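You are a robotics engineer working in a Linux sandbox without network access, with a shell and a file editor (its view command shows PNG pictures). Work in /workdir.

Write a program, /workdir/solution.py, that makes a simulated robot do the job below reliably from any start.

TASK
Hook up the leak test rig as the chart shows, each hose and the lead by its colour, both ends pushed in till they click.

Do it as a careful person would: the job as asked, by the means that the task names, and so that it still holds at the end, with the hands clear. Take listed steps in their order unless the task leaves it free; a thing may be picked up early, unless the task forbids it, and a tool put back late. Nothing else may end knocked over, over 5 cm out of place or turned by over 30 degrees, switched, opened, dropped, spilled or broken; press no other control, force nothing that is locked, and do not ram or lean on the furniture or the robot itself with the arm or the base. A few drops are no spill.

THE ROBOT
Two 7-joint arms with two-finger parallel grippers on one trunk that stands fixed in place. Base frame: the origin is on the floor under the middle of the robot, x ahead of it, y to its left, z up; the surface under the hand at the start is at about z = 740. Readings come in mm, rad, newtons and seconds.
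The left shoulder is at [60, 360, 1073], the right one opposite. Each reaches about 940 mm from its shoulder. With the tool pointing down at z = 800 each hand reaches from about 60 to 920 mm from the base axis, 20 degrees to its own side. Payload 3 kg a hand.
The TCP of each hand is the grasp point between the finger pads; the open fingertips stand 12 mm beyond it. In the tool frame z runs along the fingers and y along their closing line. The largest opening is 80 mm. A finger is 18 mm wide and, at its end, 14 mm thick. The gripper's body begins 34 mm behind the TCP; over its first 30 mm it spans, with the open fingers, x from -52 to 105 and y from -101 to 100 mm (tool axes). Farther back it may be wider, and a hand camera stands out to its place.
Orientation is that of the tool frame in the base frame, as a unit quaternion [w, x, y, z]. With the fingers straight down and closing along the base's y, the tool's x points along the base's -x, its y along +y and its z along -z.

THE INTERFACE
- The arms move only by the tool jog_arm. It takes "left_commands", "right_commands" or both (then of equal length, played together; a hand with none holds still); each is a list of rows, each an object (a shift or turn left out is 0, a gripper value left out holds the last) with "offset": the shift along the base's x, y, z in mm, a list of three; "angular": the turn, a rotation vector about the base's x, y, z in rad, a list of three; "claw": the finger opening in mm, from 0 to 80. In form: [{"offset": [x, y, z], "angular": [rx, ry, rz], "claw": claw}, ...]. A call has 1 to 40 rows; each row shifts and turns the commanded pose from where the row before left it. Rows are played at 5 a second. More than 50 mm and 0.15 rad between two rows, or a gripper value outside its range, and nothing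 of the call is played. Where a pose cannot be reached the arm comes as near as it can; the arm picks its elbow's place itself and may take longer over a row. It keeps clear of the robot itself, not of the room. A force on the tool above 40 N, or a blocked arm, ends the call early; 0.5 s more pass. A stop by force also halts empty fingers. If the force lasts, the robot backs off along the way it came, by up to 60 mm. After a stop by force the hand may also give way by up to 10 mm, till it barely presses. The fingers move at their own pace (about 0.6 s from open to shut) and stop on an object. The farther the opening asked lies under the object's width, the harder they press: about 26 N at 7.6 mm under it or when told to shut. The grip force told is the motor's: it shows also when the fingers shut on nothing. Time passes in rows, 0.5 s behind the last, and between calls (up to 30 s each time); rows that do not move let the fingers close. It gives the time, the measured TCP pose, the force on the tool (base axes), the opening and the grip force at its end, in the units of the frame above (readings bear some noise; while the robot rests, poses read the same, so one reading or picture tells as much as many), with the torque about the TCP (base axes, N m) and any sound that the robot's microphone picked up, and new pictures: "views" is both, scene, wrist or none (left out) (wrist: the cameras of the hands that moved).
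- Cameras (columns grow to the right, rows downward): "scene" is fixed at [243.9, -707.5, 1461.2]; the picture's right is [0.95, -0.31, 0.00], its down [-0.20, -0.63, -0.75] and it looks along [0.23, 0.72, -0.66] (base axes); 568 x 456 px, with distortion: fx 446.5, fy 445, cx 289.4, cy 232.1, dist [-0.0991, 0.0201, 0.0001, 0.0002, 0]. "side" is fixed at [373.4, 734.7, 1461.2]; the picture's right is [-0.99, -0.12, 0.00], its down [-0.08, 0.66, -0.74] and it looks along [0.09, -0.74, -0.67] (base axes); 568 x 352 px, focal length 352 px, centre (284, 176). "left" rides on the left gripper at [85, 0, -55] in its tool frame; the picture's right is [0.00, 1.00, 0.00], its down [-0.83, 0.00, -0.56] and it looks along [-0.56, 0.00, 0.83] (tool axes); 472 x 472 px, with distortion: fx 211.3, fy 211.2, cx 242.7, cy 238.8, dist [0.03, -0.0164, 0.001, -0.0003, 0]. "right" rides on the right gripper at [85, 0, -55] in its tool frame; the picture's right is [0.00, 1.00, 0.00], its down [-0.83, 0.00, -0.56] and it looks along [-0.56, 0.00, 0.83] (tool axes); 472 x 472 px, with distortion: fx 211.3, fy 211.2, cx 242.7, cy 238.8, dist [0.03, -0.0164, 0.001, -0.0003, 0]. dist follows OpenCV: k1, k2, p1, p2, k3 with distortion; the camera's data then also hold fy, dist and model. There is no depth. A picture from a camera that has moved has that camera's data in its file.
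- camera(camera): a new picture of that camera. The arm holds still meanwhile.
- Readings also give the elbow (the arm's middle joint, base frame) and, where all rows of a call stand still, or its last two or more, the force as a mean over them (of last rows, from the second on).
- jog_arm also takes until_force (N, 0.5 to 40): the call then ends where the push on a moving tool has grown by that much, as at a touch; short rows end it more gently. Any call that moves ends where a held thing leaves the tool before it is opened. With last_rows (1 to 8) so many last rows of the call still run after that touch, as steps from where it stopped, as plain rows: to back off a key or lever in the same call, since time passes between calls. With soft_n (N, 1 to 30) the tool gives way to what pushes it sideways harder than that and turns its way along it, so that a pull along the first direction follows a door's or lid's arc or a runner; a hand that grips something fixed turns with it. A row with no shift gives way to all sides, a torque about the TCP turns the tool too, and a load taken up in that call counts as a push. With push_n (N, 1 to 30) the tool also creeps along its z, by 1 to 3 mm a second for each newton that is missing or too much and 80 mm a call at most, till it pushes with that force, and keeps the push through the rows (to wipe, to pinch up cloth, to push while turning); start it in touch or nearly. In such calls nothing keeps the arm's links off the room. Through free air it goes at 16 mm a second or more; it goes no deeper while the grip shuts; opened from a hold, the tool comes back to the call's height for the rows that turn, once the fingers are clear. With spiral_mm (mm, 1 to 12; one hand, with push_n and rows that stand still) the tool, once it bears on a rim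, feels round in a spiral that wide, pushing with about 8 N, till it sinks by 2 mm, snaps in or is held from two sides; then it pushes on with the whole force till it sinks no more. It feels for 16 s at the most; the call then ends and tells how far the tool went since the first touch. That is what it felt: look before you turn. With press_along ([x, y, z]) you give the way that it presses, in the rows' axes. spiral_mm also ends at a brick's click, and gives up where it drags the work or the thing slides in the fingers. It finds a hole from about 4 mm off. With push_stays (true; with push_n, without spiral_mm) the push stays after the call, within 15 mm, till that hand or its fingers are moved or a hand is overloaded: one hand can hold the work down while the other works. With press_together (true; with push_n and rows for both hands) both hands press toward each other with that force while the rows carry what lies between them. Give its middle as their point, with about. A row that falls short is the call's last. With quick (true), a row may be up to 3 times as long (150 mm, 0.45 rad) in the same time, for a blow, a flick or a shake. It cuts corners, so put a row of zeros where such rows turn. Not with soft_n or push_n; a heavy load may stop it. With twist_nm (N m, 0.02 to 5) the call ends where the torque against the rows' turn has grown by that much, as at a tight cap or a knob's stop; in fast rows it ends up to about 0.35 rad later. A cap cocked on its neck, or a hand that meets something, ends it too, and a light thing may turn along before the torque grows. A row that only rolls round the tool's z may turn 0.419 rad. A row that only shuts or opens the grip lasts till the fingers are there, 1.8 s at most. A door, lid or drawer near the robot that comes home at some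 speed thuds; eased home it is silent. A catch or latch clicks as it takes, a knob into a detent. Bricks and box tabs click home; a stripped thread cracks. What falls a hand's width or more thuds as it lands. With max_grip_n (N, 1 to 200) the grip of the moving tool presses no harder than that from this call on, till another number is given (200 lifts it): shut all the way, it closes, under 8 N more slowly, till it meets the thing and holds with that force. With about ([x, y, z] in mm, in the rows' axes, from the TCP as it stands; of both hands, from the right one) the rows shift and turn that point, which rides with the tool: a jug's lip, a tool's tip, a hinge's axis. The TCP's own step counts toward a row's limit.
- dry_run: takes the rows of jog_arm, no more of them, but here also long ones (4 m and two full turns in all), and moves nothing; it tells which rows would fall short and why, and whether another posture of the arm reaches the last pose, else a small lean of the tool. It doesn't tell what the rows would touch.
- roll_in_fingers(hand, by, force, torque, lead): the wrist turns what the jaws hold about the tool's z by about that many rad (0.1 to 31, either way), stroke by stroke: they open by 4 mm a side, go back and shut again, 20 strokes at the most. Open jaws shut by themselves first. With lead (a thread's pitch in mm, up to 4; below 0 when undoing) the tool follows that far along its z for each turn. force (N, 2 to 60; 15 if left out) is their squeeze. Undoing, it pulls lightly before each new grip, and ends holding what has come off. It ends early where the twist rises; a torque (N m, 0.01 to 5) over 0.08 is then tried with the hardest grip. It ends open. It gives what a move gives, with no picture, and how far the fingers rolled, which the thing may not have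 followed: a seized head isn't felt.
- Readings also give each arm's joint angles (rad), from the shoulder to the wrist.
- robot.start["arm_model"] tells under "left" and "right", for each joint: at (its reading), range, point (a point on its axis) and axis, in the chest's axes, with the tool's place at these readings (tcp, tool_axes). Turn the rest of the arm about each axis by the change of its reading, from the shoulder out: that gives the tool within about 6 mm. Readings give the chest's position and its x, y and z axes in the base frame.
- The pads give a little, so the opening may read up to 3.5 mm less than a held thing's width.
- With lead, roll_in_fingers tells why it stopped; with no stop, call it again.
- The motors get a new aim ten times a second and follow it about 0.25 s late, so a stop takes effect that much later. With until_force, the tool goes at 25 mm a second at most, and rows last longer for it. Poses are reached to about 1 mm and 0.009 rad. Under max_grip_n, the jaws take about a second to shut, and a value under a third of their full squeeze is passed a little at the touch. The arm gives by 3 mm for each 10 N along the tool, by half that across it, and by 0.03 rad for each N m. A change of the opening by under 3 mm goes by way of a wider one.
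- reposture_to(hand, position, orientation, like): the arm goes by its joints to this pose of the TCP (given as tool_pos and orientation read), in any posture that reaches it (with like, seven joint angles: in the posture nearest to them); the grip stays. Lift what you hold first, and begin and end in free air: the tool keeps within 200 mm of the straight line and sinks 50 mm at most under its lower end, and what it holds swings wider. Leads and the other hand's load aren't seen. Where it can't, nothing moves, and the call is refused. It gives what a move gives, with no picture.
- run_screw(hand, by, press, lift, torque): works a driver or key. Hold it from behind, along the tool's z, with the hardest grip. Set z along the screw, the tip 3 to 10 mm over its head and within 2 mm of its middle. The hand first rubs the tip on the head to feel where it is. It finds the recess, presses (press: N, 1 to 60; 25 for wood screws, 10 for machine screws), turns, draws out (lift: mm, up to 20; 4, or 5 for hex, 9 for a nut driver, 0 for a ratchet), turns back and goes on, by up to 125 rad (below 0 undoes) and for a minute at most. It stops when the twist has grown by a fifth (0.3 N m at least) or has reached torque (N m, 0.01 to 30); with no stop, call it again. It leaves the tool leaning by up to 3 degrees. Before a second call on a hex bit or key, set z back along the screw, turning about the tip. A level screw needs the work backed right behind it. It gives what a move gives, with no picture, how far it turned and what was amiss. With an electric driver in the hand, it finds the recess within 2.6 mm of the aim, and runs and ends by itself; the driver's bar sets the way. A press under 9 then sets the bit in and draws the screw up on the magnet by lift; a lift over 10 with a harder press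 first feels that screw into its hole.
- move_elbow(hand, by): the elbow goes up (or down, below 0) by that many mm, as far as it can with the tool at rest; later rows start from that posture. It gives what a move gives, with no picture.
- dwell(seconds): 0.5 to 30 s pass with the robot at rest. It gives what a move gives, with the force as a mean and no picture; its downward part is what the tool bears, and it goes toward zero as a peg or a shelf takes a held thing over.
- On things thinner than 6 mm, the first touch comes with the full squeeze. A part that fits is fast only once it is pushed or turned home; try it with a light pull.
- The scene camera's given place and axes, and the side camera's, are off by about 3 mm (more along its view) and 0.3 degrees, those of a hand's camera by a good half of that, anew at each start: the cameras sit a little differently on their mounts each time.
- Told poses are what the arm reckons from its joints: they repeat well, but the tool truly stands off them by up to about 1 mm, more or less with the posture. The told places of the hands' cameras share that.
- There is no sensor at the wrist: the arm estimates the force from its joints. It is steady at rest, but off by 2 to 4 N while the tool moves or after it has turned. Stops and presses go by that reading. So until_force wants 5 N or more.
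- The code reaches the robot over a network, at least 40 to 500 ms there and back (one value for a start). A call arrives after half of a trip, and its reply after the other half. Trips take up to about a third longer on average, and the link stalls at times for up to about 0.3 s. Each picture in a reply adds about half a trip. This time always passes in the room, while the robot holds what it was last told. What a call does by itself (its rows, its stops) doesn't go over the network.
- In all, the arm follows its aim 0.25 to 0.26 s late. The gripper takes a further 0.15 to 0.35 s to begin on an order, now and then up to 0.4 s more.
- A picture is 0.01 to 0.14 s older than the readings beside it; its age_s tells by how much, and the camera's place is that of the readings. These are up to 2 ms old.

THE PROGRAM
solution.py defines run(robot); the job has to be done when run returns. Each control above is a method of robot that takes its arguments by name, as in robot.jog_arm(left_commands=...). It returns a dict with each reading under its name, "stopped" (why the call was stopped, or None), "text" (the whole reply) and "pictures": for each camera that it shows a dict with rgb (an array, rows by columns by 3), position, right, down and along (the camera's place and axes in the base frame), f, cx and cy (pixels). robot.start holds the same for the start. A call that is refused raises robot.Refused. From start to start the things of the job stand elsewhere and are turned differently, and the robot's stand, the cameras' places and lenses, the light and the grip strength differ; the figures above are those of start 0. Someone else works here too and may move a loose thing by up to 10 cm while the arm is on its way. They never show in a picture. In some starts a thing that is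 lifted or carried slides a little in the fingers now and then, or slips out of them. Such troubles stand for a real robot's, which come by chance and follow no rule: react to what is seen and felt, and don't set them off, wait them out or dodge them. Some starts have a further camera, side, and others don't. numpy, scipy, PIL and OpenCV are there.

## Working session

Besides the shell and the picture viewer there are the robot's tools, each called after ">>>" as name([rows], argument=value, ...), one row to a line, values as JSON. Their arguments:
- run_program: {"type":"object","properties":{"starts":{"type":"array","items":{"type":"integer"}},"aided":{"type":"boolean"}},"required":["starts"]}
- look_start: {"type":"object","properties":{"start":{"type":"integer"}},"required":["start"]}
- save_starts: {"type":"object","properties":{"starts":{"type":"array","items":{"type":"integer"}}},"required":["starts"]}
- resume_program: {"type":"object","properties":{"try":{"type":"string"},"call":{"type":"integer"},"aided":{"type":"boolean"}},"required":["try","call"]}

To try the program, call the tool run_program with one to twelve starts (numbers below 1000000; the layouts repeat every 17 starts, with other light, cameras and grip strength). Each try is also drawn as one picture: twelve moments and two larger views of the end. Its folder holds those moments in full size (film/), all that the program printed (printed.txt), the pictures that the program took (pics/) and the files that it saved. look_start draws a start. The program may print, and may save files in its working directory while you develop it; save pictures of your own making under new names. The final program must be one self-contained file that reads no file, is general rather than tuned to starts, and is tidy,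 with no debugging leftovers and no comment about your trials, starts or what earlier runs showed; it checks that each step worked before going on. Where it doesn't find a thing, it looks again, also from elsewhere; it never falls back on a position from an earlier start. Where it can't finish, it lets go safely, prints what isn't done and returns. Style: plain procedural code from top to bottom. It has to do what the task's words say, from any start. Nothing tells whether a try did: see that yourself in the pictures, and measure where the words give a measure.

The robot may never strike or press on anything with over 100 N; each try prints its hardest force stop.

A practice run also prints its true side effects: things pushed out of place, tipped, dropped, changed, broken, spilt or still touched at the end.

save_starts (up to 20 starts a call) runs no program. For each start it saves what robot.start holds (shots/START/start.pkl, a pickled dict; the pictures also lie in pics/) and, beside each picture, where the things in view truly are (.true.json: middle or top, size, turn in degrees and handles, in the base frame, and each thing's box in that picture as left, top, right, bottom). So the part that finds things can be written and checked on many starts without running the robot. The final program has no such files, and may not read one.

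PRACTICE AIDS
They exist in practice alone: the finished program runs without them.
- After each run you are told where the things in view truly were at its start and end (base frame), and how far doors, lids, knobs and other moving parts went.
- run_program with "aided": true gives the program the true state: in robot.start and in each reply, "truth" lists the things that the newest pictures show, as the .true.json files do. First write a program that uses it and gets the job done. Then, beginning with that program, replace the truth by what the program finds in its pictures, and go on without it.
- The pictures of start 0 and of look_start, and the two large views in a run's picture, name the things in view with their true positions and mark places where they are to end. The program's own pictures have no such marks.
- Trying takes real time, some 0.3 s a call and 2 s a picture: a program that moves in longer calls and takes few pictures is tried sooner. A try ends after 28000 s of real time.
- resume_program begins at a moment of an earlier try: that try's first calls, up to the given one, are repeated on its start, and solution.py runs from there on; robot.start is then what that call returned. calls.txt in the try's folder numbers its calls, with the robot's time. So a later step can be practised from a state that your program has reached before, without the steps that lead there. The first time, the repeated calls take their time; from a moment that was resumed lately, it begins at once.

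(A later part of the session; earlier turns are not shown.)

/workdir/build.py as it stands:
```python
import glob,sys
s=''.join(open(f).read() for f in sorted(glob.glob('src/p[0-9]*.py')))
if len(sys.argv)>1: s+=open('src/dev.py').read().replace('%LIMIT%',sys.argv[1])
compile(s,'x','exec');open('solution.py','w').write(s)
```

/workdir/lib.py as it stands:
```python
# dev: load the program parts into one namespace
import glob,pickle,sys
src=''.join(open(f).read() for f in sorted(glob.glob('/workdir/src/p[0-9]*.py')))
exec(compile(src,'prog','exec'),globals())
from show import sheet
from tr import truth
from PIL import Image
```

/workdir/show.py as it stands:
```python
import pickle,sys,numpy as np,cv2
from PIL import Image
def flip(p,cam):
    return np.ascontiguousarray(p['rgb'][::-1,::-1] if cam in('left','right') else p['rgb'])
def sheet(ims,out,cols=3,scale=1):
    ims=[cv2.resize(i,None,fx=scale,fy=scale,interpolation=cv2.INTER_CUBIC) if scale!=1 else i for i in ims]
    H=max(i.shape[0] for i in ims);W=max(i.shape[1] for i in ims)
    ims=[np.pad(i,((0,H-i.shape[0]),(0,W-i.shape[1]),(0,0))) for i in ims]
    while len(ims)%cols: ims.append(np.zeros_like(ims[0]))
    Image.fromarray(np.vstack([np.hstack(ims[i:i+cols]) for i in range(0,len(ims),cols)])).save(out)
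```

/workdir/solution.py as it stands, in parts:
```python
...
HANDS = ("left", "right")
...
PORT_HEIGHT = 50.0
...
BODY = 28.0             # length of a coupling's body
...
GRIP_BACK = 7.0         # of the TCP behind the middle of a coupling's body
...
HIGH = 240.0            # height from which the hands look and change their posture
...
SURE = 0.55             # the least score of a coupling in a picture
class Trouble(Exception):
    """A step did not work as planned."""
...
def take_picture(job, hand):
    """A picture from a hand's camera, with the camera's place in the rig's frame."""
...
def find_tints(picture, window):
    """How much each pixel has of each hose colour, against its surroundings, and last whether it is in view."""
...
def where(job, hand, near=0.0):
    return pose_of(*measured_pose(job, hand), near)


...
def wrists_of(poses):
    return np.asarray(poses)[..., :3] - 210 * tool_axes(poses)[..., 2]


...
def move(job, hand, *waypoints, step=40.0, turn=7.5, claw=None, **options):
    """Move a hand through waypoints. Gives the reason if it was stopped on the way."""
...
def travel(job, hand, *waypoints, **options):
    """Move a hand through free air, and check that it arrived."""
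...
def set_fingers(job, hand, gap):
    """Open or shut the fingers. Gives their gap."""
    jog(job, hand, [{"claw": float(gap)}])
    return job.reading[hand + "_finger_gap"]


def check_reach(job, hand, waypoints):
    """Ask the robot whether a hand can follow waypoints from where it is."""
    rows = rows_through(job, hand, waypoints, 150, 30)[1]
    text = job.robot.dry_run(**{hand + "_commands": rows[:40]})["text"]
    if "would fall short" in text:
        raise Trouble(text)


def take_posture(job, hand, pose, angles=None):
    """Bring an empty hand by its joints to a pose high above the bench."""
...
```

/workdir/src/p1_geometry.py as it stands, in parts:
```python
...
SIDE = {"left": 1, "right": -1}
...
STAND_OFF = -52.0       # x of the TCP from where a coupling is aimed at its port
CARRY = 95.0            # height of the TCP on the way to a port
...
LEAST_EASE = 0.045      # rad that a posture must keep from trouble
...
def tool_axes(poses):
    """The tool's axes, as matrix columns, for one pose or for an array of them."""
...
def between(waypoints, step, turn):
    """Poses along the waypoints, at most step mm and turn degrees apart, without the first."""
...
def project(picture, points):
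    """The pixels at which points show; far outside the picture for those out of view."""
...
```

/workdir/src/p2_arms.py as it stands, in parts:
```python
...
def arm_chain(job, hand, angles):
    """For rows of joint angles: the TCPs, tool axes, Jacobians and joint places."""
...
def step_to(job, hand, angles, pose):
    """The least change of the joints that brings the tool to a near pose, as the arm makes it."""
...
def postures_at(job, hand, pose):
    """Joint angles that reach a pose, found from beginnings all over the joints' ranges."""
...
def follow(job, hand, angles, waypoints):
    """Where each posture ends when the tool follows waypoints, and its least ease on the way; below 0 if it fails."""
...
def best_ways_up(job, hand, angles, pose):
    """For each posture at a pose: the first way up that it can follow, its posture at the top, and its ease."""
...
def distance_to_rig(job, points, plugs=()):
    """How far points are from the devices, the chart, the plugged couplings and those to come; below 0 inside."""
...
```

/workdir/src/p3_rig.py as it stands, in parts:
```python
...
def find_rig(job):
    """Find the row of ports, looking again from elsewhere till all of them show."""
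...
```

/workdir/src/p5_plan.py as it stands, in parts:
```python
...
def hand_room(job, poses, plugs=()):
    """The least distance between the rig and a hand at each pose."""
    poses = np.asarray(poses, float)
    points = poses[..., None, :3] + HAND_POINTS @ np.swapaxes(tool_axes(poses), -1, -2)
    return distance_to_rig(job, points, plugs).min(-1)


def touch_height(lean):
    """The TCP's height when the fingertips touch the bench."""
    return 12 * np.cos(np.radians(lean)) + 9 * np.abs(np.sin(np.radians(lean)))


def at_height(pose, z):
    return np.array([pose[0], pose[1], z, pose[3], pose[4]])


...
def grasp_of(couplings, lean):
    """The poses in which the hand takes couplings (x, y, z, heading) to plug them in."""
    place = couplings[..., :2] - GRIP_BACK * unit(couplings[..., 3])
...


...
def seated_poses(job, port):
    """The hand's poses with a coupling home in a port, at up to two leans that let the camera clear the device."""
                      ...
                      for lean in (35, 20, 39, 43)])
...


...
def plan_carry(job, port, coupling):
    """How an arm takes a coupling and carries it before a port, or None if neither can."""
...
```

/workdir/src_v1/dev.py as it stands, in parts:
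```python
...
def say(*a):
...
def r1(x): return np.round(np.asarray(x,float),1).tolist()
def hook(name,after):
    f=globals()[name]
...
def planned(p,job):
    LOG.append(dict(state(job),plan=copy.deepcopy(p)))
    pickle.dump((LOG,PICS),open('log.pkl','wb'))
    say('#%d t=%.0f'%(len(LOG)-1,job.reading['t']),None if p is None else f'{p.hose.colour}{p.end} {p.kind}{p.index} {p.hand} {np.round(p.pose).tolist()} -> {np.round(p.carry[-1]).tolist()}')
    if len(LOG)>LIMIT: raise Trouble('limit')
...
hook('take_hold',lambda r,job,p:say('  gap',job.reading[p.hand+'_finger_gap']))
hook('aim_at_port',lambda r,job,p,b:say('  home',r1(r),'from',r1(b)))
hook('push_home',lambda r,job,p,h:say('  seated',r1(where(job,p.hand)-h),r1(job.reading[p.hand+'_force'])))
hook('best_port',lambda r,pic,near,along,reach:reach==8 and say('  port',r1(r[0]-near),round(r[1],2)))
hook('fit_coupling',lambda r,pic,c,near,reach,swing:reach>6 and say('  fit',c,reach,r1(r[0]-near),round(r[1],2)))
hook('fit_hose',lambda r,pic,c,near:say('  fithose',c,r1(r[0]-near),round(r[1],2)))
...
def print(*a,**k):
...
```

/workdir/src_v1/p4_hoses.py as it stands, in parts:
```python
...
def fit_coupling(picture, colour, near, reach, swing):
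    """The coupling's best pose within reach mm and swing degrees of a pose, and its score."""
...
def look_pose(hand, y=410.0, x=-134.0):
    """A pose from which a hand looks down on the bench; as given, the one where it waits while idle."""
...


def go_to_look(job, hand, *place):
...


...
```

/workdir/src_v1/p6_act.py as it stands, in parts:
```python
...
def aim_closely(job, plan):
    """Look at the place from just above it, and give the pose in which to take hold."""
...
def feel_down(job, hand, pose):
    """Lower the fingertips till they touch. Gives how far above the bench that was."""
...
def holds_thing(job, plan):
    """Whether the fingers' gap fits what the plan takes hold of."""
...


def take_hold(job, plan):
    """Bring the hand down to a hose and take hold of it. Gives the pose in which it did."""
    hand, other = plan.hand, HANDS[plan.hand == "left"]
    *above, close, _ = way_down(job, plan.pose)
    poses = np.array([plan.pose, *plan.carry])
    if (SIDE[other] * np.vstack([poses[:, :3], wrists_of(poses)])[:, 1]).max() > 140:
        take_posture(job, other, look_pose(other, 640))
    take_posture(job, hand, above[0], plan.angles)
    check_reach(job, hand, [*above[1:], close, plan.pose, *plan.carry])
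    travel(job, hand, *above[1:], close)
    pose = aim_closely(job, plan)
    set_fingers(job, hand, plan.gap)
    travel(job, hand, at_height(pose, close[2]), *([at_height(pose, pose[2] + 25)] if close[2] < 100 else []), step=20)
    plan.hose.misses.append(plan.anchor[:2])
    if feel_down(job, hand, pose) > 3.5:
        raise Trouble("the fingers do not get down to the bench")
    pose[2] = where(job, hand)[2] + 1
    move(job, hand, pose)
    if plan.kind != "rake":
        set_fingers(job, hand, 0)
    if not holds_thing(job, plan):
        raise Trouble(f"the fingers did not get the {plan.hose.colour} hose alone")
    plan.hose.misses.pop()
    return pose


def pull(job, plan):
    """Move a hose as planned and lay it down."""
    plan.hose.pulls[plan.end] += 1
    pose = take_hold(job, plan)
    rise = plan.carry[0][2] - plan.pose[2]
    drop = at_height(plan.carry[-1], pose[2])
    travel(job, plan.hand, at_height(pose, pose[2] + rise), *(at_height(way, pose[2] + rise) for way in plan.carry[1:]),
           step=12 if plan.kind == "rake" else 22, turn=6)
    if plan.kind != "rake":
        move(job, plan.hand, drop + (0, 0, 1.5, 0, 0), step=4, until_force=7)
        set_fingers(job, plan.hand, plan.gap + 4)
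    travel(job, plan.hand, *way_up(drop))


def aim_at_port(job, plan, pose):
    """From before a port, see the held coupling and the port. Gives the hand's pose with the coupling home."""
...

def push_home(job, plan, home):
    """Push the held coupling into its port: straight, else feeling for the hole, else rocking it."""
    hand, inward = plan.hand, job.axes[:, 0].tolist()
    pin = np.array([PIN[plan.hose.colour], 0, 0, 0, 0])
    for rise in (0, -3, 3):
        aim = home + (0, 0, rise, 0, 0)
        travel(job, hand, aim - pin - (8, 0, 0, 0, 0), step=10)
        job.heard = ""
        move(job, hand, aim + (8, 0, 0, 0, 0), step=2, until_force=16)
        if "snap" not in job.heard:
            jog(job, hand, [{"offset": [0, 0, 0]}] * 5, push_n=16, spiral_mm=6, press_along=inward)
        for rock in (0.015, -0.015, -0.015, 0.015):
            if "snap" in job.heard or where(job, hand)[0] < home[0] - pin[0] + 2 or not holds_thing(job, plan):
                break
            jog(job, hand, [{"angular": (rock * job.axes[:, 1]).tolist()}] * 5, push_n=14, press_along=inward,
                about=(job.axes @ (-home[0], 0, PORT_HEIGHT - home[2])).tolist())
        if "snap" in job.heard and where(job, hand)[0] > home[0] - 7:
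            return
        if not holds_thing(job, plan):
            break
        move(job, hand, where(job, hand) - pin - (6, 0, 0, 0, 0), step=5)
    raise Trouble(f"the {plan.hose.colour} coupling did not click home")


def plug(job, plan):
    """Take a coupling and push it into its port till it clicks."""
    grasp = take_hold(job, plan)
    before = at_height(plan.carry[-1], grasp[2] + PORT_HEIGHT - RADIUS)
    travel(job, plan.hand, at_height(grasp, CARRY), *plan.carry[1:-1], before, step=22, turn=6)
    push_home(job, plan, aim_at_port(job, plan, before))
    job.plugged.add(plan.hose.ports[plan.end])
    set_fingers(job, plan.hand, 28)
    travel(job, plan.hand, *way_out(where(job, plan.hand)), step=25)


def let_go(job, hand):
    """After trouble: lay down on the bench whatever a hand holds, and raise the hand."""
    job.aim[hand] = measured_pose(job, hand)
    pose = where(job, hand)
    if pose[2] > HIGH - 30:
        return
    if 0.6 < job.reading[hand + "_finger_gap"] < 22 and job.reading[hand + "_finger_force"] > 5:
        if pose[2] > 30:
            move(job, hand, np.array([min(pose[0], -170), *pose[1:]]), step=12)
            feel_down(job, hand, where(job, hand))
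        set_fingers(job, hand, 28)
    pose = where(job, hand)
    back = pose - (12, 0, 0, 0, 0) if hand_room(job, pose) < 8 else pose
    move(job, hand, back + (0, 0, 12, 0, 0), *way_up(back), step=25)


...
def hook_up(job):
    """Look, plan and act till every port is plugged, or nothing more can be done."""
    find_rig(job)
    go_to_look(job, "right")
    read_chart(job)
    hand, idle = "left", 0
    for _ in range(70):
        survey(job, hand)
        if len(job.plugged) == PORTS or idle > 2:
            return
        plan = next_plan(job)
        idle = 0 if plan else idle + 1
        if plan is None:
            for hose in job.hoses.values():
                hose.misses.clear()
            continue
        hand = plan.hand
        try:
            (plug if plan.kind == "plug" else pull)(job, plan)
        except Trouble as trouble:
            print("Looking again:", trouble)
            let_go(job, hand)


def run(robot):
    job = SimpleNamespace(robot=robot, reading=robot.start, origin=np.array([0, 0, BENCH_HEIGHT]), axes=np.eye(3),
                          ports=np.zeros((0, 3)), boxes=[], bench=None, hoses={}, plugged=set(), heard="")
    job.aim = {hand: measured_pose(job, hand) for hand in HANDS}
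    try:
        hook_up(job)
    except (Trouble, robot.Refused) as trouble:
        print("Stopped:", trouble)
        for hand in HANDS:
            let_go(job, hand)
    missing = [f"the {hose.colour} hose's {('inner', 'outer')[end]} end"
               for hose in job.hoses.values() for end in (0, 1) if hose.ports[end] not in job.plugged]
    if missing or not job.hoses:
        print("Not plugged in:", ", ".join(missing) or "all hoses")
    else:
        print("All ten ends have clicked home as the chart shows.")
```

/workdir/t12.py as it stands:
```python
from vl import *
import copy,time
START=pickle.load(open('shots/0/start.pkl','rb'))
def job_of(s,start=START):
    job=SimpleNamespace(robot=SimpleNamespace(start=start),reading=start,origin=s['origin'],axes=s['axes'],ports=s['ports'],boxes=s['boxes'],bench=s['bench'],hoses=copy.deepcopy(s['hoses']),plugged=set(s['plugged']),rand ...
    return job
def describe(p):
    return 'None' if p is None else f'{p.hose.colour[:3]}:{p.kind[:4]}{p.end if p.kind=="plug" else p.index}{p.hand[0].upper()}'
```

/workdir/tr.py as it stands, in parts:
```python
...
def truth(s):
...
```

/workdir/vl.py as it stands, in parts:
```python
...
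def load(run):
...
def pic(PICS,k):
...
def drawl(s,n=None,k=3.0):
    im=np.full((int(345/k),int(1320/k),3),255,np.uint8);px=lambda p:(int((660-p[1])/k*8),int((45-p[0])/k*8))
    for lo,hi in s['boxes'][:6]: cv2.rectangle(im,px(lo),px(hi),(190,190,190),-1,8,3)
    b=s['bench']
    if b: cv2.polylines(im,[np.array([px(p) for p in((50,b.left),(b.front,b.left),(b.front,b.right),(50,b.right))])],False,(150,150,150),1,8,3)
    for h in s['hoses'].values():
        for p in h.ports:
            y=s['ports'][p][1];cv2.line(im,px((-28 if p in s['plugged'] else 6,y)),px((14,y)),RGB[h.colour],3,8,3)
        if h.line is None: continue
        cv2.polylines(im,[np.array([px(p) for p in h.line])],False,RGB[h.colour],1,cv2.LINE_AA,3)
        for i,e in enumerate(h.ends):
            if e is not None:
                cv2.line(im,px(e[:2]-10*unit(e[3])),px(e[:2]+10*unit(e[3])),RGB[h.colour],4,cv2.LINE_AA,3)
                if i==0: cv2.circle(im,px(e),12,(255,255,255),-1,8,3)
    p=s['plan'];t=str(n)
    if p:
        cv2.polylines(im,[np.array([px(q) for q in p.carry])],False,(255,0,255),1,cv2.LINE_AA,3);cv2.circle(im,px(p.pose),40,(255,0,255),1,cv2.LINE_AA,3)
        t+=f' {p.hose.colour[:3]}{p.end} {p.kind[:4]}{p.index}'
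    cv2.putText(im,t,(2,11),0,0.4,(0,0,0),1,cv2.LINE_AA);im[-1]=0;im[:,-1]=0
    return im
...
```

```bash
cd /workdir && cat > t19.py <<'E'
from t12 import *
np.set_printoptions(precision=2,suppress=True,linewidth=190)
def terms(job,hand,angles):
    low, high = np.array(job.robot.start["arm_model"][hand]["range"]).T
    tcp, axes, jacobian, places = arm_chain(job, hand, angles)
    shoulder, elbow, wrist = places[:, 0], places[:, 3], places[:, 4]
    forearm = np.stack([elbow, (elbow + wrist) / 2, wrist], 1)
    corners = tcp[:, None] + np.array([(0, 100, -60), (0, -100, -60), (110, 0, -70)]) @ axes.transpose(0, 2, 1)
    folded = 2.84 + 0.15 * (np.abs(angles[:, 4]) < 0.6)
    return dict(lim=np.minimum(angles - low, high - angles).min(1) + 0.06,fold=2 * (folded - angles[:, 3]),corner=(np.linalg.norm((corners - shoulder[:, None])[..., :2], axis=2).min(1) - 125) / 200,
      sing=4 * np.linalg.svd(jacobian, compute_uv=False)[:, -1] - 0.1,low=(elbow[:, 2] - shoulder[:, 2] - 30) / 300,inw=(SIDE[hand] * (elbow[:, 1] - shoulder[:, 1]) + 300) / 300,rig=(distance_to_rig(job, forearm).min(1) - 75) / 100)
def why(job,hand,way):
    way=np.array(way,float);q=postures_at(job,hand,way[0])
    for pose in between(way[[0,*range(len(way))]],25,7):
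        b=q;q=step_to(job,hand,step_to(job,hand,q,pose),pose);T=terms(job,hand,q)
        tcp,axes,_,_=arm_chain(job,hand,q)
        T['miss']=1.-(np.linalg.norm(tcp - pose[:3], axis=1) + 100 * np.abs(axes - tool_axes(pose)).max((1, 2)) > 2);T['rush']=1.-(np.abs(q-b).max(1)>.45)
        ok=np.min(list(T.values()),0)>LEAST_EASE
        if (~ok).any(): print(pose.round(),ok.sum(),{k:int((v<=LEAST_EASE).sum()) for k,v in T.items() if (v<=LEAST_EASE).any()},q[~ok][0] if ok.sum()<30 else '')
        q=q[ok]
        if not len(q): return
    print('OK',len(q),q[0])
def plugway(job,port,c,u):
    seated=seated_poses(job,port)[0];grasp=grasp_of(np.array(c),seated[4])
    lifted, before = at_height(grasp, CARRY) - (0, 0, 0, 0, u * (grasp[0] < -115)), np.array([STAND_OFF, *seated[1:]])
    over = at_height(before, CARRY) - (4, 0, 0, 0, u)
    w=[grasp,lifted,over,before,seated+(6,0,0,0,0)];print('room',hand_room(job,between(w[:-1],15,8)).min())
    return w
if __name__=='__main__':
    LOG,PICS=load('011_start46');job=job_of(LOG[0]);job.origin=np.array((509,86,740.))
    for c in((-160,400,8,85),(-125,320,8,85),(-200,480,8,85)):
      for u in(15,30):
        print(c,u);why(job,'left',plugway(job,0,c,u))
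E
python t19.py
```

```text
(-160, 400, 8, 85) 15
room 30.516549045149258
[-161.  393.   15.   85.   43.] 81 {'fold': 36, 'sing': 5, 'low': 21, 'inw': 15} 
[-161.  393.   35.   85.   39.] 59 {'fold': 20, 'sing': 2} 
[-161.  393.   55.   85.   36.] 24 {'fold': 35} [-2.85 -0.15  2.59  2.84 -1.66  0.51 -0.29]
[-145.  381.   95.   72.   28.] 22 {'sing': 2} [-2.25 -0.34  2.52  2.79  1.77 -0.3  -3.37]
[-136.  375.   95.   65.   28.] 15 {'fold': 3, 'sing': 1, 'miss': 4} [-1.8  -0.52  2.14  2.8   1.83 -0.06 -3.43]
[-112.  356.   95.   46.   28.] 14 {'sing': 1} [ 1.06  0.2  -1.34  2.73 -2.25  0.08 -0.34]
[-104.  350.   95.   39.   28.] 13 {'sing': 1} [ 0.97  0.21 -1.2   2.67 -2.49  0.05 -0.15]
[-72. 326.  95.  13.  28.] 0 {'miss': 4, 'rush': 9} [-2.86 -0.12  2.72  2.59 -2.86  0.04 -0.18]
(-160, 400, 8, 85) 30
room 9.063217239936447
[-161.  393.   15.   85.   43.] 70 {'fold': 37, 'sing': 9, 'low': 21, 'inw': 11} 
[-161.  393.   31.   85.   37.] 49 {'fold': 16, 'sing': 5} 
[-161.  393.   47.   85.   31.] 28 {'fold': 20, 'sing': 1} [-2.83 -0.19  2.52  2.82 -1.68  0.39 -0.3 ]
[-161.  393.   63.   85.   25.] 17 {'fold': 11} [-2.62 -0.13  2.23  2.86 -1.56  0.29 -0.51]
[-161.  393.   79.   85.   19.] 12 {'sing': 3, 'miss': 5, 'rush': 2} [-2.86 -0.32  2.86  2.69  1.98 -0.27 -3.65]
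[-55. 314.  88.   0.  19.] 6 {'sing': 1, 'miss': 6, 'rush': 2} [-2.86 -0.3   2.55  2.42 -2.42 -0.23 -0.93]
[-52. 314.  58.   0.  43.] 0 {'miss': 6} [-1.64  0.82  1.11  2.7  -2.86  0.57 -1.19]
(-125, 320, 8, 85) 15
room 18.022658426183817
[-126.  313.   15.   85.   43.] 73 {'low': 12, 'inw': 14, 'rig': 11} 
[-126.  313.   35.   85.   39.] 72 {'fold': 1} 
[-126.  313.   55.   85.   36.] 67 {'fold': 5} 
[-126.  313.   75.   85.   32.] 45 {'fold': 22} 
[-126.  313.   95.   85.   28.] 14 {'fold': 30, 'sing': 2, 'miss': 2} [-2.5  -0.42  2.86  2.52  2.33 -0.51 -3.65]
[-120.  313.   95.   78.   28.] 11 {'fold': 3} [-1.4  -0.5   1.67  2.97  0.04  0.15 -1.54]
[-115.  313.   95.   72.   28.] 6 {'fold': 5} [-1.47 -0.42  1.55  2.95 -0.61  0.1  -1.19]
[-110.  313.   95.   65.   28.] 4 {'fold': 2} [ 1.62  0.45 -1.57  2.96 -0.66  0.01 -1.25]
[-99. 313.  95.  52.  28.] 0 {'sing': 4} [ 0.81  0.3  -0.4   2.81  1.42 -0.37 -3.23]
(-125, 320, 8, 85) 30
room 9.063217239936447
[-126.  313.   15.   85.   43.] 77 {'low': 17, 'inw': 23, 'rig': 9} 
[-126.  313.   31.   85.   37.] 75 {'fold': 2} 
[-126.  313.   47.   85.   31.] 72 {'fold': 3} 
[-126.  313.   63.   85.   25.] 48 {'fold': 19, 'miss': 5} 
[-126.  313.   79.   85.   19.] 16 {'fold': 28, 'sing': 3, 'miss': 4, 'rush': 4} [-1.7  -0.21  1.66  2.92 -0.64  0.2  -1.07]
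[-126.  313.   95.   85.   13.] 3 {'fold': 7, 'sing': 6, 'miss': 4, 'rush': 4} [-1.16 -0.15  1.1   2.96 -0.39  0.22 -1.35]
[-120.  313.   95.   78.   13.] 2 {'sing': 1} [ 1.75  0.24 -1.67  2.96  0.11  0.17 -1.8 ]
[-110.  313.   95.   65.   13.] 0 {'sing': 2} [-1.51 -0.25  1.62  2.95  0.29  0.11 -2.17]
(-200, 480, 8, 85) 15
room 30.516549045149258
[-201.  473.   15.   85.   43.] 49 {'fold': 42, 'low': 17, 'inw': 13} 
[-201.  473.   35.   85.   39.] 35 {'fold': 14} 
[-201.  473.   55.   85.   36.] 28 {'fold': 7} [-0.36  0.13 -0.23  2.84 -2.03  0.5  -0.25]
[-201.  473.   75.   85.   32.] 21 {'fold': 7, 'sing': 5} [-2.4  -0.24  1.79  2.83 -1.99  0.21 -0.26]
[-201.  473.   95.   85.   28.] 19 {'fold': 2} [ 1.13  0.61 -1.09  2.85  1.82  0.05 -3.36]
[-178.  449.   95.   72.   28.] 17 {'fold': 2} [-1.86 -0.69  1.99  2.84  2.    0.15 -3.65]
[-156.  424.   95.   59.   28.] 15 {'sing': 2} [-2.14 -0.22  1.66  2.76 -2.35  0.07 -0.21]
[-145.  412.   95.   52.   28.] 13 {'sing': 2} [-2.18 -0.2   1.75  2.73 -2.47  0.07 -0.16]
[-134.  400.   95.   46.   28.] 11 {'sing': 2} [-2.22 -0.2   1.87  2.7  -2.64  0.06 -0.02]
[-89. 351.  95.  20.  28.] 0 {'miss': 3, 'rush': 8} [-2.86 -0.09  2.64  2.64 -2.86  0.07 -0.15]
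(-200, 480, 8, 85) 30
room 9.063217239936447
[-201.  473.   15.   85.   43.] 47 {'fold': 37, 'low': 21, 'inw': 18} 
[-201.  473.   31.   85.   37.] 40 {'fold': 7} 
[-201.  473.   47.   85.   31.] 39 {'fold': 1} 
[-201.  473.   63.   85.   25.] 32 {'fold': 7} 
[-201.  473.   79.   85.   19.] 20 {'fold': 11, 'sing': 4, 'miss': 4, 'rush': 1} [-2.35 -0.38  2.22  2.84  1.66 -0.03 -3.4 ]
[-55. 314.  88.   0.  19.] 3 {'sing': 2, 'miss': 17, 'rush': 5} [-2.86 -0.3   2.55  2.42 -2.42 -0.23 -0.93]
[-52. 314.  58.   0.  43.] 0 {'miss': 3} [-1.64  0.82  1.11  2.7  -2.86  0.57 -1.19]
```

```bash
cd /workdir && cat > t20.py <<'E'
from t19 import *
LOG,PICS=load('011_start46');job=job_of(LOG[0]);job.origin=np.array((509,86,740.))
print(np.array(START['arm_model']['left']['range']).T)
seated=seated_poses(job,0)[0];before=np.array([STAND_OFF,*seated[1:]])
q=postures_at(job,'left',seated+(6,0,0,0,0));q,e=follow(job,'left',q,[seated+(6,0,0,0,0),before]);q=q[e>0]
w,t,e=best_ways_up(job,'left',follow(job,'left',q,[before,seated])[0],seated)
o=np.argsort(q[:,4]);print(len(q));print(np.c_[q,e][o][::3]);q=q[e>0]
G=[grasp_of(np.array(c,float),43) for c in((-160,400,8,85),(-130,400,8,85),(-200,380,8,85),(-160,400,8,55),(-130,340,8,85),(-160,330,8,110))]
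rng=np.random.default_rng(1);R=[]
for n in range(260):
    z=rng.choice([70,95,130]);over=np.array([-56,seated[1],max(z,80),0,rng.choice([13,28,43,55])])
    mid=np.array([rng.uniform(-170,-60),seated[1]+rng.uniform(-120,220),z,rng.uniform(-30,90),rng.uniform(0,60)]).round()
    if hand_room(job,between([before,over,mid],15,8)).min()<6: continue
    a,e=follow(job,'left',q,[before,over,mid]);a=a[e>0]
    if not len(a): continue
    best=[]
    for ll in(43,25):
      r=[]
      for g in G:
        l=np.array([g[0],g[1],min(z,60),g[3],ll])
        ok=hand_room(job,between([mid,l,g],15,8)).min()>6
        if ok:
            b,e=follow(job,'left',a,[mid,l,g]);b=b[e>0];ok=len(b) and (best_ways_up(job,'left',b,g)[2]>0).any()
        r.append(int(ok))
      if sum(r): R.append((sum(r),over[[2,4]].tolist(),(mid-(0,seated[1],0,0,0)).round().tolist(),ll,r))
R.sort(key=lambda r:-r[0])
for r in R[:25]: print(r)
E
time python t20.py
```

```text
[[-2.86 -1.73 -2.86  0.1  -2.86 -0.58 -3.65]
 [ 2.86  1.73  2.86  3.04  2.86  3.12  2.08]]
31
[[-1.65  0.82  1.11  2.7  -2.86  0.57 -1.19  0.12]
 [-1.69  0.89  1.12  2.7  -2.84  0.59 -1.29  0.15]
 [ 1.41 -0.96 -2.02  2.71 -2.81  0.61 -1.38  0.16]
 [-1.82  1.1   1.12  2.73 -2.77  0.67 -1.57  0.12]
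 [-1.89  1.21  1.1   2.74 -2.75  0.72 -1.71  0.13]
 [ 1.51  0.96 -1.16  2.77  2.72  0.83  1.25  0.1 ]
 [-1.73 -0.79  1.99  2.75  2.73  0.75  1.06  0.18]
 [-1.82 -0.67  2.02  2.74  2.75  0.7   0.92  0.14]
 [ 1.15  0.51 -1.04  2.72  2.79  0.64  0.7   0.06]
 [-2.09 -0.44  2.16  2.71  2.82  0.61  0.6   0.06]
 [ 0.89  0.36 -0.86  2.7   2.85  0.58  0.48  0.09]]
(3, [130.0, 13.0], [-96.0, 192.0, 130.0, 69.0, 53.0], 25, [0, 1, 0, 0, 1, 1])
(3, [80.0, 43.0], [-104.0, -22.0, 70.0, 64.0, 15.0], 43, [0, 1, 0, 0, 1, 1])
(3, [80.0, 43.0], [-104.0, -22.0, 70.0, 64.0, 15.0], 25, [0, 1, 0, 0, 1, 1])
(3, [130.0, 28.0], [-66.0, 156.0, 130.0, 88.0, 12.0], 43, [0, 1, 0, 0, 1, 1])
(3, [130.0, 28.0], [-66.0, 156.0, 130.0, 88.0, 12.0], 25, [0, 1, 0, 0, 1, 1])
(3, [130.0, 13.0], [-61.0, 127.0, 130.0, 74.0, 3.0], 43, [0, 1, 0, 0, 1, 1])
(3, [80.0, 43.0], [-123.0, 192.0, 70.0, 73.0, 13.0], 43, [0, 1, 0, 0, 1, 1])
(3, [80.0, 43.0], [-123.0, 192.0, 70.0, 73.0, 13.0], 25, [0, 1, 0, 0, 1, 1])
(3, [130.0, 43.0], [-64.0, 139.0, 130.0, 55.0, 43.0], 43, [0, 1, 0, 0, 1, 1])
(3, [130.0, 43.0], [-64.0, 139.0, 130.0, 55.0, 43.0], 25, [0, 1, 0, 0, 1, 1])
(3, [80.0, 43.0], [-72.0, 129.0, 70.0, 19.0, 29.0], 25, [0, 1, 0, 0, 1, 1])
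(3, [95.0, 28.0], [-98.0, 201.0, 95.0, 67.0, 17.0], 43, [0, 1, 0, 0, 1, 1])
(3, [95.0, 28.0], [-98.0, 201.0, 95.0, 67.0, 17.0], 25, [0, 1, 0, 0, 1, 1])
(3, [130.0, 13.0], [-100.0, -41.0, 130.0, 85.0, 12.0], 43, [0, 1, 0, 0, 1, 1])
(3, [130.0, 13.0], [-100.0, -41.0, 130.0, 85.0, 12.0], 25, [0, 1, 0, 0, 1, 1])
(3, [95.0, 43.0], [-64.0, 119.0, 95.0, 35.0, 28.0], 43, [0, 1, 0, 0, 1, 1])
(3, [95.0, 43.0], [-64.0, 119.0, 95.0, 35.0, 28.0], 25, [0, 1, 0, 0, 1, 1])
(3, [80.0, 43.0], [-69.0, 0.0, 70.0, 20.0, 22.0], 25, [0, 1, 0, 0, 1, 1])
(3, [95.0, 43.0], [-108.0, 131.0, 95.0, 83.0, 14.0], 43, [0, 1, 0, 0, 1, 1])
(3, [95.0, 43.0], [-108.0, 131.0, 95.0, 83.0, 14.0], 25, [0, 1, 0, 0, 1, 1])
(2, [130.0, 28.0], [-79.0, 19.0, 130.0, 36.0, 2.0], 25, [0, 1, 0, 0, 1, 0])
(2, [130.0, 13.0], [-96.0, 192.0, 130.0, 69.0, 53.0], 43, [0, 1, 0, 0, 0, 1])
(2, [80.0, 43.0], [-78.0, 127.0, 70.0, 14.0, 27.0], 25, [0, 1, 0, 0, 1, 0])
(2, [130.0, 28.0], [-107.0, 210.0, 130.0, 63.0, 47.0], 25, [0, 1, 0, 0, 0, 1])
(2, [95.0, 28.0], [-80.0, 39.0, 95.0, 3.0, 17.0], 25, [0, 1, 0, 0, 1, 0])
real	0m41.701s
user	0m41.759s
sys	0m0.068s
```

```bash
cd /workdir && cat tr.py; python - <<'E'
from lib import *
for T in truth(4):
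    if 'tank' in T['name'] or 'regul' in T['name']: print(T)
from vl import *
LOG,PICS=load('011_start43')
n=LOG[26]['npic']
ims=[pic(PICS,n+o).rgb.astype(np.uint8)[::-1,::-1].copy() for o in (0,1)]
im=np.array(Image.open('start0/pics/000_side.png').convert('RGB'))
sc=np.array(Image.open(glob.glob('shots/4/pics/*scene.png')[0]).convert('RGB'))
ims.append(cv2.resize(sc[60:220,220:380],(472,472),interpolation=cv2.INTER_CUBIC))
sheet(ims,'v/b.png',3)
E
```

```text
import json,glob
def truth(s):
    T={}
    for f in glob.glob(f'shots/{s}/pics/*.true.json'):
        for t in json.load(open(f))['things']:
            T[(t['name'],tuple(t['centre']))]=t
    return list(T.values())
if __name__=='__main__':
  for s in range(17):
    T=truth(s)
    o=f'{s}: '
    for c in ['yellow','red','blue','green','black']:
        o+=c[:3]+' '+' '.join('(%d,%d,%d|%d)'%(*t['centre'],t['tilt']) for t in sorted(T,key=lambda t:-t['centre'][1]) if t['name'] in(c+' coupling',c+' plug'))+' '
    o+=str([(t['name'],t['centre'],t['yaw']) for t in T if 'chart' in t['name']])
    o+=str({t['name'] for t in T if t['name'].split()[0] not in['yellow','red','blue','green','black','hook-up']} or '')
    print(o)
```

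View /workdir/v/b.png

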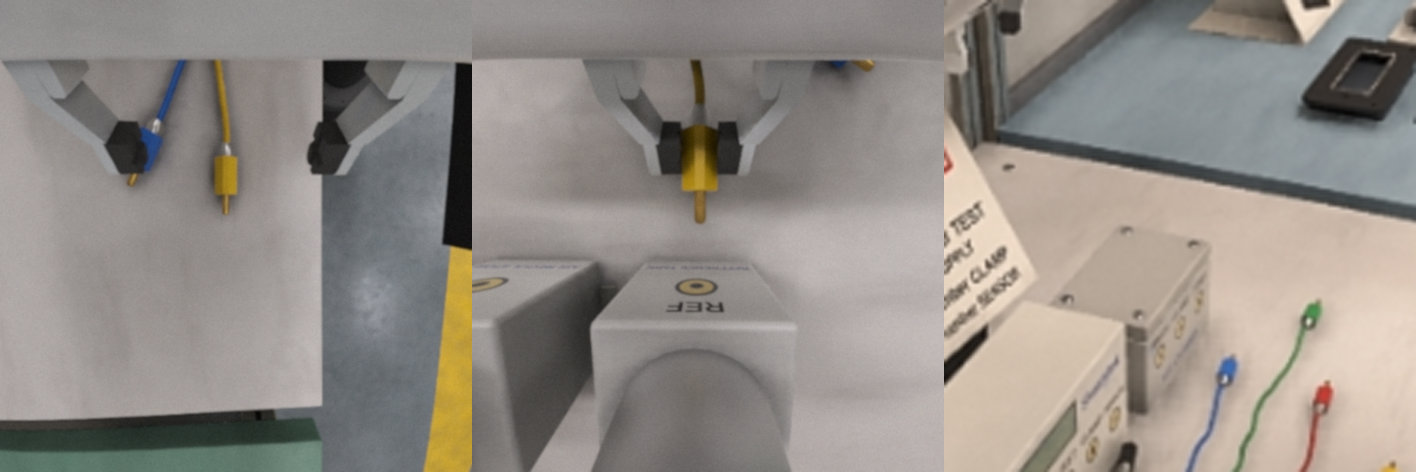

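```bash
cd /workdir && python - <<'E'
from lib import *
from vl import *
LOG,PICS=load('011_start43')
s=LOG[0]
ims=[]
for k in (0,2):
    p=pic(PICS,k)
    if k==0:
        p.place=(p.place+[0,0,740]-s['origin'])@s['axes'];p.axes=p.axes@s['axes']
    y=s['ports'][0,1]
    c=project(p,[40,y,100]).astype(int)
    K=6;R=55
    im=cv2.resize(cv2.getRectSubPix(p.rgb.astype(np.uint8),(2*R,2*R),tuple(map(float,c))),None,fx=K,fy=K,interpolation=cv2.INTER_CUBIC)
    a=np.radians(np.arange(0,360,15))
    pts=[np.c_[40+r*np.cos(a),y+r*np.sin(a),0*a+z] for r,z in((30,82),(30,127),(21,148))]+[[[40,y,157]]]
    for q in project(p,np.vstack(pts)): cv2.circle(im,tuple(((q-c+R)*K).astype(int).tolist()),2,(255,0,0),-1)
    ims.append(im[::-1,::-1].copy())
st=pickle.load(open('shots/0/start.pkl','rb'))
for cam in ('side',):
    d=st['pictures'][cam];p=SimpleNamespace(rgb=d['rgb'],place=np.array(d['position']),axes=np.array([d['right'],d['down'],d['along']]),focal=np.array([d['f'],d['f']]),centre=np.array([d['cx'],d['cy']]),dist=np.array(d.get('dist',np.zeros(5))))
    ims.append(cv2.resize(d['rgb'][80:220,80:220],(660,660),interpolation=cv2.INTER_CUBIC))
sheet(ims,'v/b.png',3,.75)
E
```

```text
(no output)
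```

View /workdir/v/b.png

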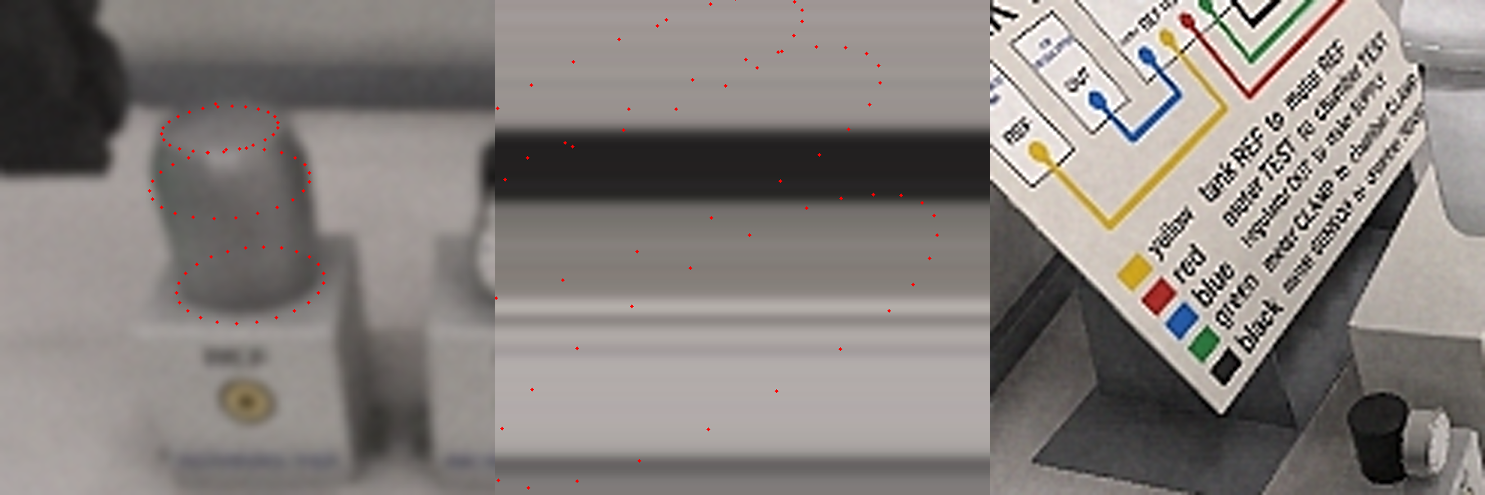

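```bash
cd /workdir && cat > t18.py <<'E'
from t12 import *
import lib
LOG,PICS=load('011_start46');job=job_of(LOG[0])
job.boxes=[b for k,b in enumerate(job.boxes) if k not in(1,2)]
def row(port,heads,Ys):
  for head in heads:
    o=f'{port} h{head:4d}: '
    for X in(-240,-200,-160,-125):
        for Y in Ys:
            p=plan_carry(job,port,np.array([X,Y,8.5,head]));o+=p.hand[0] if p else '.'
        o+=' | '
    print(o,flush=True)
for org,lean in(((509,86,740),39),((509,86,740),35),((509,86,740),30),((509,36,740),43),((509,-13,740),43),((559,86,740),43)):
    lib.seated_poses=lambda job,port:np.array([(-21,job.ports[port,1],touch_height(lean)+43.5,0,lean)])
    job.origin=np.array(org,float);print(org,lean);t=time.time()
    row(0,(110,85,55),range(240,520,80))
E
python t18.py
```

```text
(509, 86, 740) 39
0 h 110: ..ll | ..ll | ...l | ...l | 
0 h  85: ..ll | .lll | .lll | ..ll | 
0 h  55: .... | .... | .lll | llll | 
(509, 86, 740) 35
0 h 110: ..ll | ..ll | ..ll | ...l | 
0 h  85: ..ll | llll | .lll | llll | 
0 h  55: .... | .... | llll | llll | 
(509, 86, 740) 30
0 h 110: ..ll | ..ll | ..ll | ..ll | 
0 h  85: ..ll | llll | llll | llll | 
0 h  55: .... | ll.l | llll | llll | 
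(509, 36, 740) 43
0 h 110: .... | .... | l... | ...l | 
0 h  85: .... | .... | ...l | l..l | 
0 h  55: .... | .... | .... | ...l | 
(509, -13, 740) 43
0 h 110: rr.l | r... | ll.. | ...l | 
0 h  85: rrr. | rrrl | lrrl | ll.l | 
0 h  55: rrr. | rrr. | rrll | lrll | 
(559, 86, 740) 43
0 h 110: ...l | llll | llll | ...l | 
0 h  85: .lll | .lll | llll | llll | 
0 h  55: .l.. | .lll | .lll | llll | 
```

```bash
cd /workdir && python - <<'E'
p='src/p6_act.py';s=open(p).read()
old=s[s.index('def take_hold'):s.index('def push_home')]
new='''def take_hold(job, plan):
    """Bring the hand down to a hose and take hold of it. Gives the pose in which it did."""
    hand, other = plan.hand, HANDS[plan.hand == "left"]
    top, *above, close, _ = plan.down
    poses = np.array([*plan.down, plan.pose, *plan.carry, *plan.up])
    if (SIDE[other] * np.vstack([poses[:, :3], wrists_of(poses)])[:, 1]).max() > 140:
        take_posture(job, other, look_pose(other, 640))
    job.failed[hand].append(plan.angles)
    take_posture(job, hand, top, plan.angles)
    check_reach(job, hand, [*above, close, plan.pose, *plan.carry])
    travel(job, hand, *above, close)
    job.failed[hand].pop()
    pose = aim_closely(job, plan)
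    set_fingers(job, hand, plan.gap)
    travel(job, hand, at_height(pose, close[2]), *([at_height(pose, pose[2] + 25)] if close[2] < 100 else []), step=20)
    if feel_down(job, hand, pose) > 3.5:
        raise Trouble("the fingers do not get down to the bench")
    pose[2] = where(job, hand)[2] + 1
    move(job, hand, pose)
    if plan.kind != "rake":
        set_fingers(job, hand, 0)
    if not holds_thing(job, plan):
        raise Trouble(f"the fingers did not get the {plan.hose.colour} hose alone")
    return pose


def pull(job, plan):
    """Move a hose as planned and lay it down."""
    plan.hose.pulls.append(plan.index)
    pose = take_hold(job, plan)
    height = pose[2] + plan.carry[0][2] - plan.pose[2]
    travel(job, plan.hand, *(at_height(way, height) for way in (pose, *plan.carry[1:])),
           step=12 if plan.kind == "rake" else 22, turn=6)
    if plan.kind != "rake":
        if move(job, plan.hand, at_height(plan.carry[-1], pose[2] + 1.5), step=4, until_force=7):
            move(job, plan.hand, where(job, plan.hand) + (0, 0, 2, 0, 0))
        set_fingers(job, plan.hand, plan.gap + 4)
    travel(job, plan.hand, *plan.up)


def look_at_grip(job, plan, pose):
    """Before a port, see how the coupling sits in the fingers. Gives the hand's pose with the coupling home."""
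    picture = find_tints(take_picture(job, plan.hand), 101)
    held, score = fit_coupling(picture, plan.hose.colour, np.array([pose[0] + GRIP_BACK, pose[1], PORT_HEIGHT, 0]), 10, 0)
    ahead = held[0] - pose[0]
    if score < SURE or not holds_thing(job, plan) or not 1 < ahead < 18:
        raise Trouble(f"the {plan.hose.colour} coupling does not sit right in the fingers")
    return np.array([-BODY / 2 - ahead, *pose[1:]])


'''
s=s.replace(old,new)
s=s.replace('aim_at_port(job, plan, before)','look_at_grip(job, plan, before)')
s=s.replace('travel(job, plan.hand, at_height(grasp, CARRY), *plan.carry[1:-1], before, step=22, turn=6)','travel(job, plan.hand, *plan.carry[:-1], before, step=22, turn=6)')
s=s.replace('travel(job, plan.hand, *way_out(where(job, plan.hand)), step=25)','travel(job, plan.hand, *plan.up, step=25)')
s=s.replace('''    move(job, hand, back + (0, 0, 12, 0, 0), *way_up(back), step=25)
''','''    way = best_ways_up(job, hand, np.array([job.reading[hand + "_joint angles"]]), pose)[0][0]
    move(job, hand, back + (0, 0, 12, 0, 0), *([at_height(back, HIGH)] if way is None else way), step=25)
''')
s=s.replace('''            print("Looking again:", trouble)
''','''            print("Looking again:", trouble)
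            plan.hose.misses.append((plan.kind, plan.anchor))
''')
s=s.replace('''plugged=set(), heard="")''','''plugged=set(), heard="",
                          spots={}, failed={hand: [] for hand in HANDS}, random=np.random.default_rng(0))''')
open(p,'w').write(s)

p='src/dev.py';s=open(p).read()
s=s.replace("""f'{p.hose.colour}{p.end} {p.kind}{p.index} {p.hand} {np.round(p.pose).tolist()} -> {np.round(p.carry[-1]).tolist()}')""","""f'{p.hose.colour} {p.kind}{p.end if p.kind=="plug" else p.index} {p.hand} {np.round(p.pose).astype(int).tolist()} -> {np.round(p.carry[-1]).astype(int).tolist()} cpu={time.process_time():.0f} merit={p.merit:.2f}')""")
s=s.replace("hook('aim_at_port'","hook('look_at_grip'")
s=s.replace("hook('best_port',lambda r,pic,near,along,reach:reach==8 and say('  port',r1(r[0]-near),round(r[1],2)))\n","")
s=s.replace("reach>6 and say('  fit'","(reach==10 or reach==14 and r[1]<0.7) and say('  fit'")
s=s.replace("'!!',*a","'!!',*a")
open(p,'w').write(s)
p='vl.py';s=open(p).read()
s=s.replace("""t+=f' {p.hose.colour[:3]}{p.end} {p.kind[:4]}{p.index}'""","""t+=f' {p.hose.colour[:3]} {p.kind[:4]}{p.end if p.kind=="plug" else p.index}{p.hand[0].upper()}'""")
open(p,'w').write(s)
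E
python build.py && cat >> solution.py <<'E'

def hook_up(job):
    find_rig(job)
    go_to_look(job,"right")
    for hand,port,leans in(("left",0,(39,35,31)),("left",1,(31,27)),("left",3,(31,27)),("right",9,(20,15))):
        y=job.ports[port,1]
        go_to_look(job,"left")
        take_posture(job,hand,np.array([-70,y,215,0,33.]))
        set_fingers(job,hand,16)
        for lean in leans:
            z=touch_height(lean)+43.5
            travel(job,hand,(-70,y,z+30,0,lean),(-50,y,z,0,lean))
            r=move(job,hand,(-8,y,z,0,lean),step=2,until_force=7)
            print(port,lean,where(job,hand).round(1),job.reading[hand+'_force'],job.reading[hand+'_wrist_torque'])
            move(job,hand,(-60,y,z,0,lean))
        travel(job,hand,(-70,y,110,0,33),(-70,y,215,0,33))
E
```

```text
(no output)
```

>>> run_program(starts=[9])

```text
start 9: the program ran to its end; ended at 121 s after 51 calls; force stops 0; side effects: none; picture: runs/014_start9/film.png
truly, at the start (base frame, mm): yellow hose middle [383.0, -10.0, 744.0]; yellow coupling middle [407.0, 234.0, 747.0], turned -72.0 degrees; yellow coupling middle [359.0, -254.0, 747.0], turned -140.0 degrees; red hose middle [444.0, -221.0, 744.0]; red coupling middle [411.0, 22.0, 747.0], turned -70.0 degrees; red coupling middle [472.0, -464.0, 747.0], turned -164.0 degrees; blue hose middle [462.0, -36.0, 744.0]; blue coupling middle [477.0, 205.0, 747.0], turned -175.0 degrees; blue coupling middle [475.0, -279.0, 747.0], turned -75.0 degrees; green hose middle [441.0, -153.0, 746.0]; green coupling middle [517.0, 78.0, 747.0], turned -5.0 degrees; green coupling middle [408.0, -394.0, 747.0], turned -97.0 degrees; black lead middle [555.0, 90.0, 743.0]; black plug middle [552.0, 333.0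, 747.0], turned -106.0 degrees; black plug middle [558.0, -152.0, 747.0], turned -84.0 degrees; hook-up chart middle [873.0, -150.0, 920.0], turned -77.0 degrees
truly, at the end (base frame, mm): yellow hose middle [383.0, -10.0, 744.0]; yellow coupling middle [407.0, 234.0, 747.0], turned -72.0 degrees; yellow coupling middle [359.0, -254.0, 747.0], turned -140.0 degrees; red hose middle [444.0, -221.0, 744.0]; red coupling middle [411.0, 22.0, 747.0], turned -70.0 degrees; red coupling middle [472.0, -464.0, 747.0], turned -164.0 degrees; blue hose middle [462.0, -36.0, 744.0]; blue coupling middle [477.0, 205.0, 747.0], turned -175.0 degrees; blue coupling middle [475.0, -279.0, 747.0], turned -75.0 degrees; green hose middle [441.0, -153.0, 746.0]; green coupling middle [517.0, 78.0, 747.0], turned -5.0 degrees; green coupling middle [408.0, -394.0, 747.0], turned -97.0 degrees; black lead middle [555.0, 90.0, 743.0]; black plug middle [552.0, 333.0, 747.0], turned -106.0 degrees; black plug middle [558.0, -152.0, 747.0], turned -84.0 degrees; hook-up chart middle [873.0, -150.0, 920.0], turned -77.0 degrees
0 39 [-1.19e+01  3.14e+02  5.89e+01  1.00e-01  3.90e+01] [-0.9, 0.6, -0.2] [-0.02, -0.01, 0.02]
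0 35 [-1.560e+01  3.136e+02  5.960e+01  1.000e-01  3.550e+01] [-0.2, 0.6, 0.8] [-0.03, -0.3, -0.04]
0 31 [-3.910e+01  3.144e+02  5.720e+01 -2.000e-01  3.050e+01] [-2.9, 1.0, 0.3] [-0.13, -0.38, 0.02]
1 31 [-1.120e+01  1.996e+02  5.890e+01 -1.000e-01  3.060e+01] [-2.0, -0.8, 1.0] [0.01, -0.04, -0.08]
1 27 [-1.110e+01  2.006e+02  5.790e+01 -1.000e-01  2.730e+01] [-0.8, 1.8, 0.7] [-0.16, -0.08, 0.02]
3 31 [-11.6  43.8  57.9  -0.1  31.3] [-0.4, 0.4, -1.6] [-0.17, 0.03, 0.24]
3 27 [-11.1  43.7  59.6  -0.   26.9] [0.8, 1.5, 0.1] [0.03, 0.03, -0.06]
9 20 [-1.040e+01 -3.139e+02  5.710e+01  2.000e-01  2.000e+01] [-1.4, 0.1, 1.0] [-0.37, 0.03, 0.15]
9 15 [-9.500e+00 -3.144e+02  5.790e+01 -2.000e-01  1.490e+01] [-6.2, 0.3, 0.9] [-0.04, -0.14, 0.04]
Not plugged in: all hoses
```

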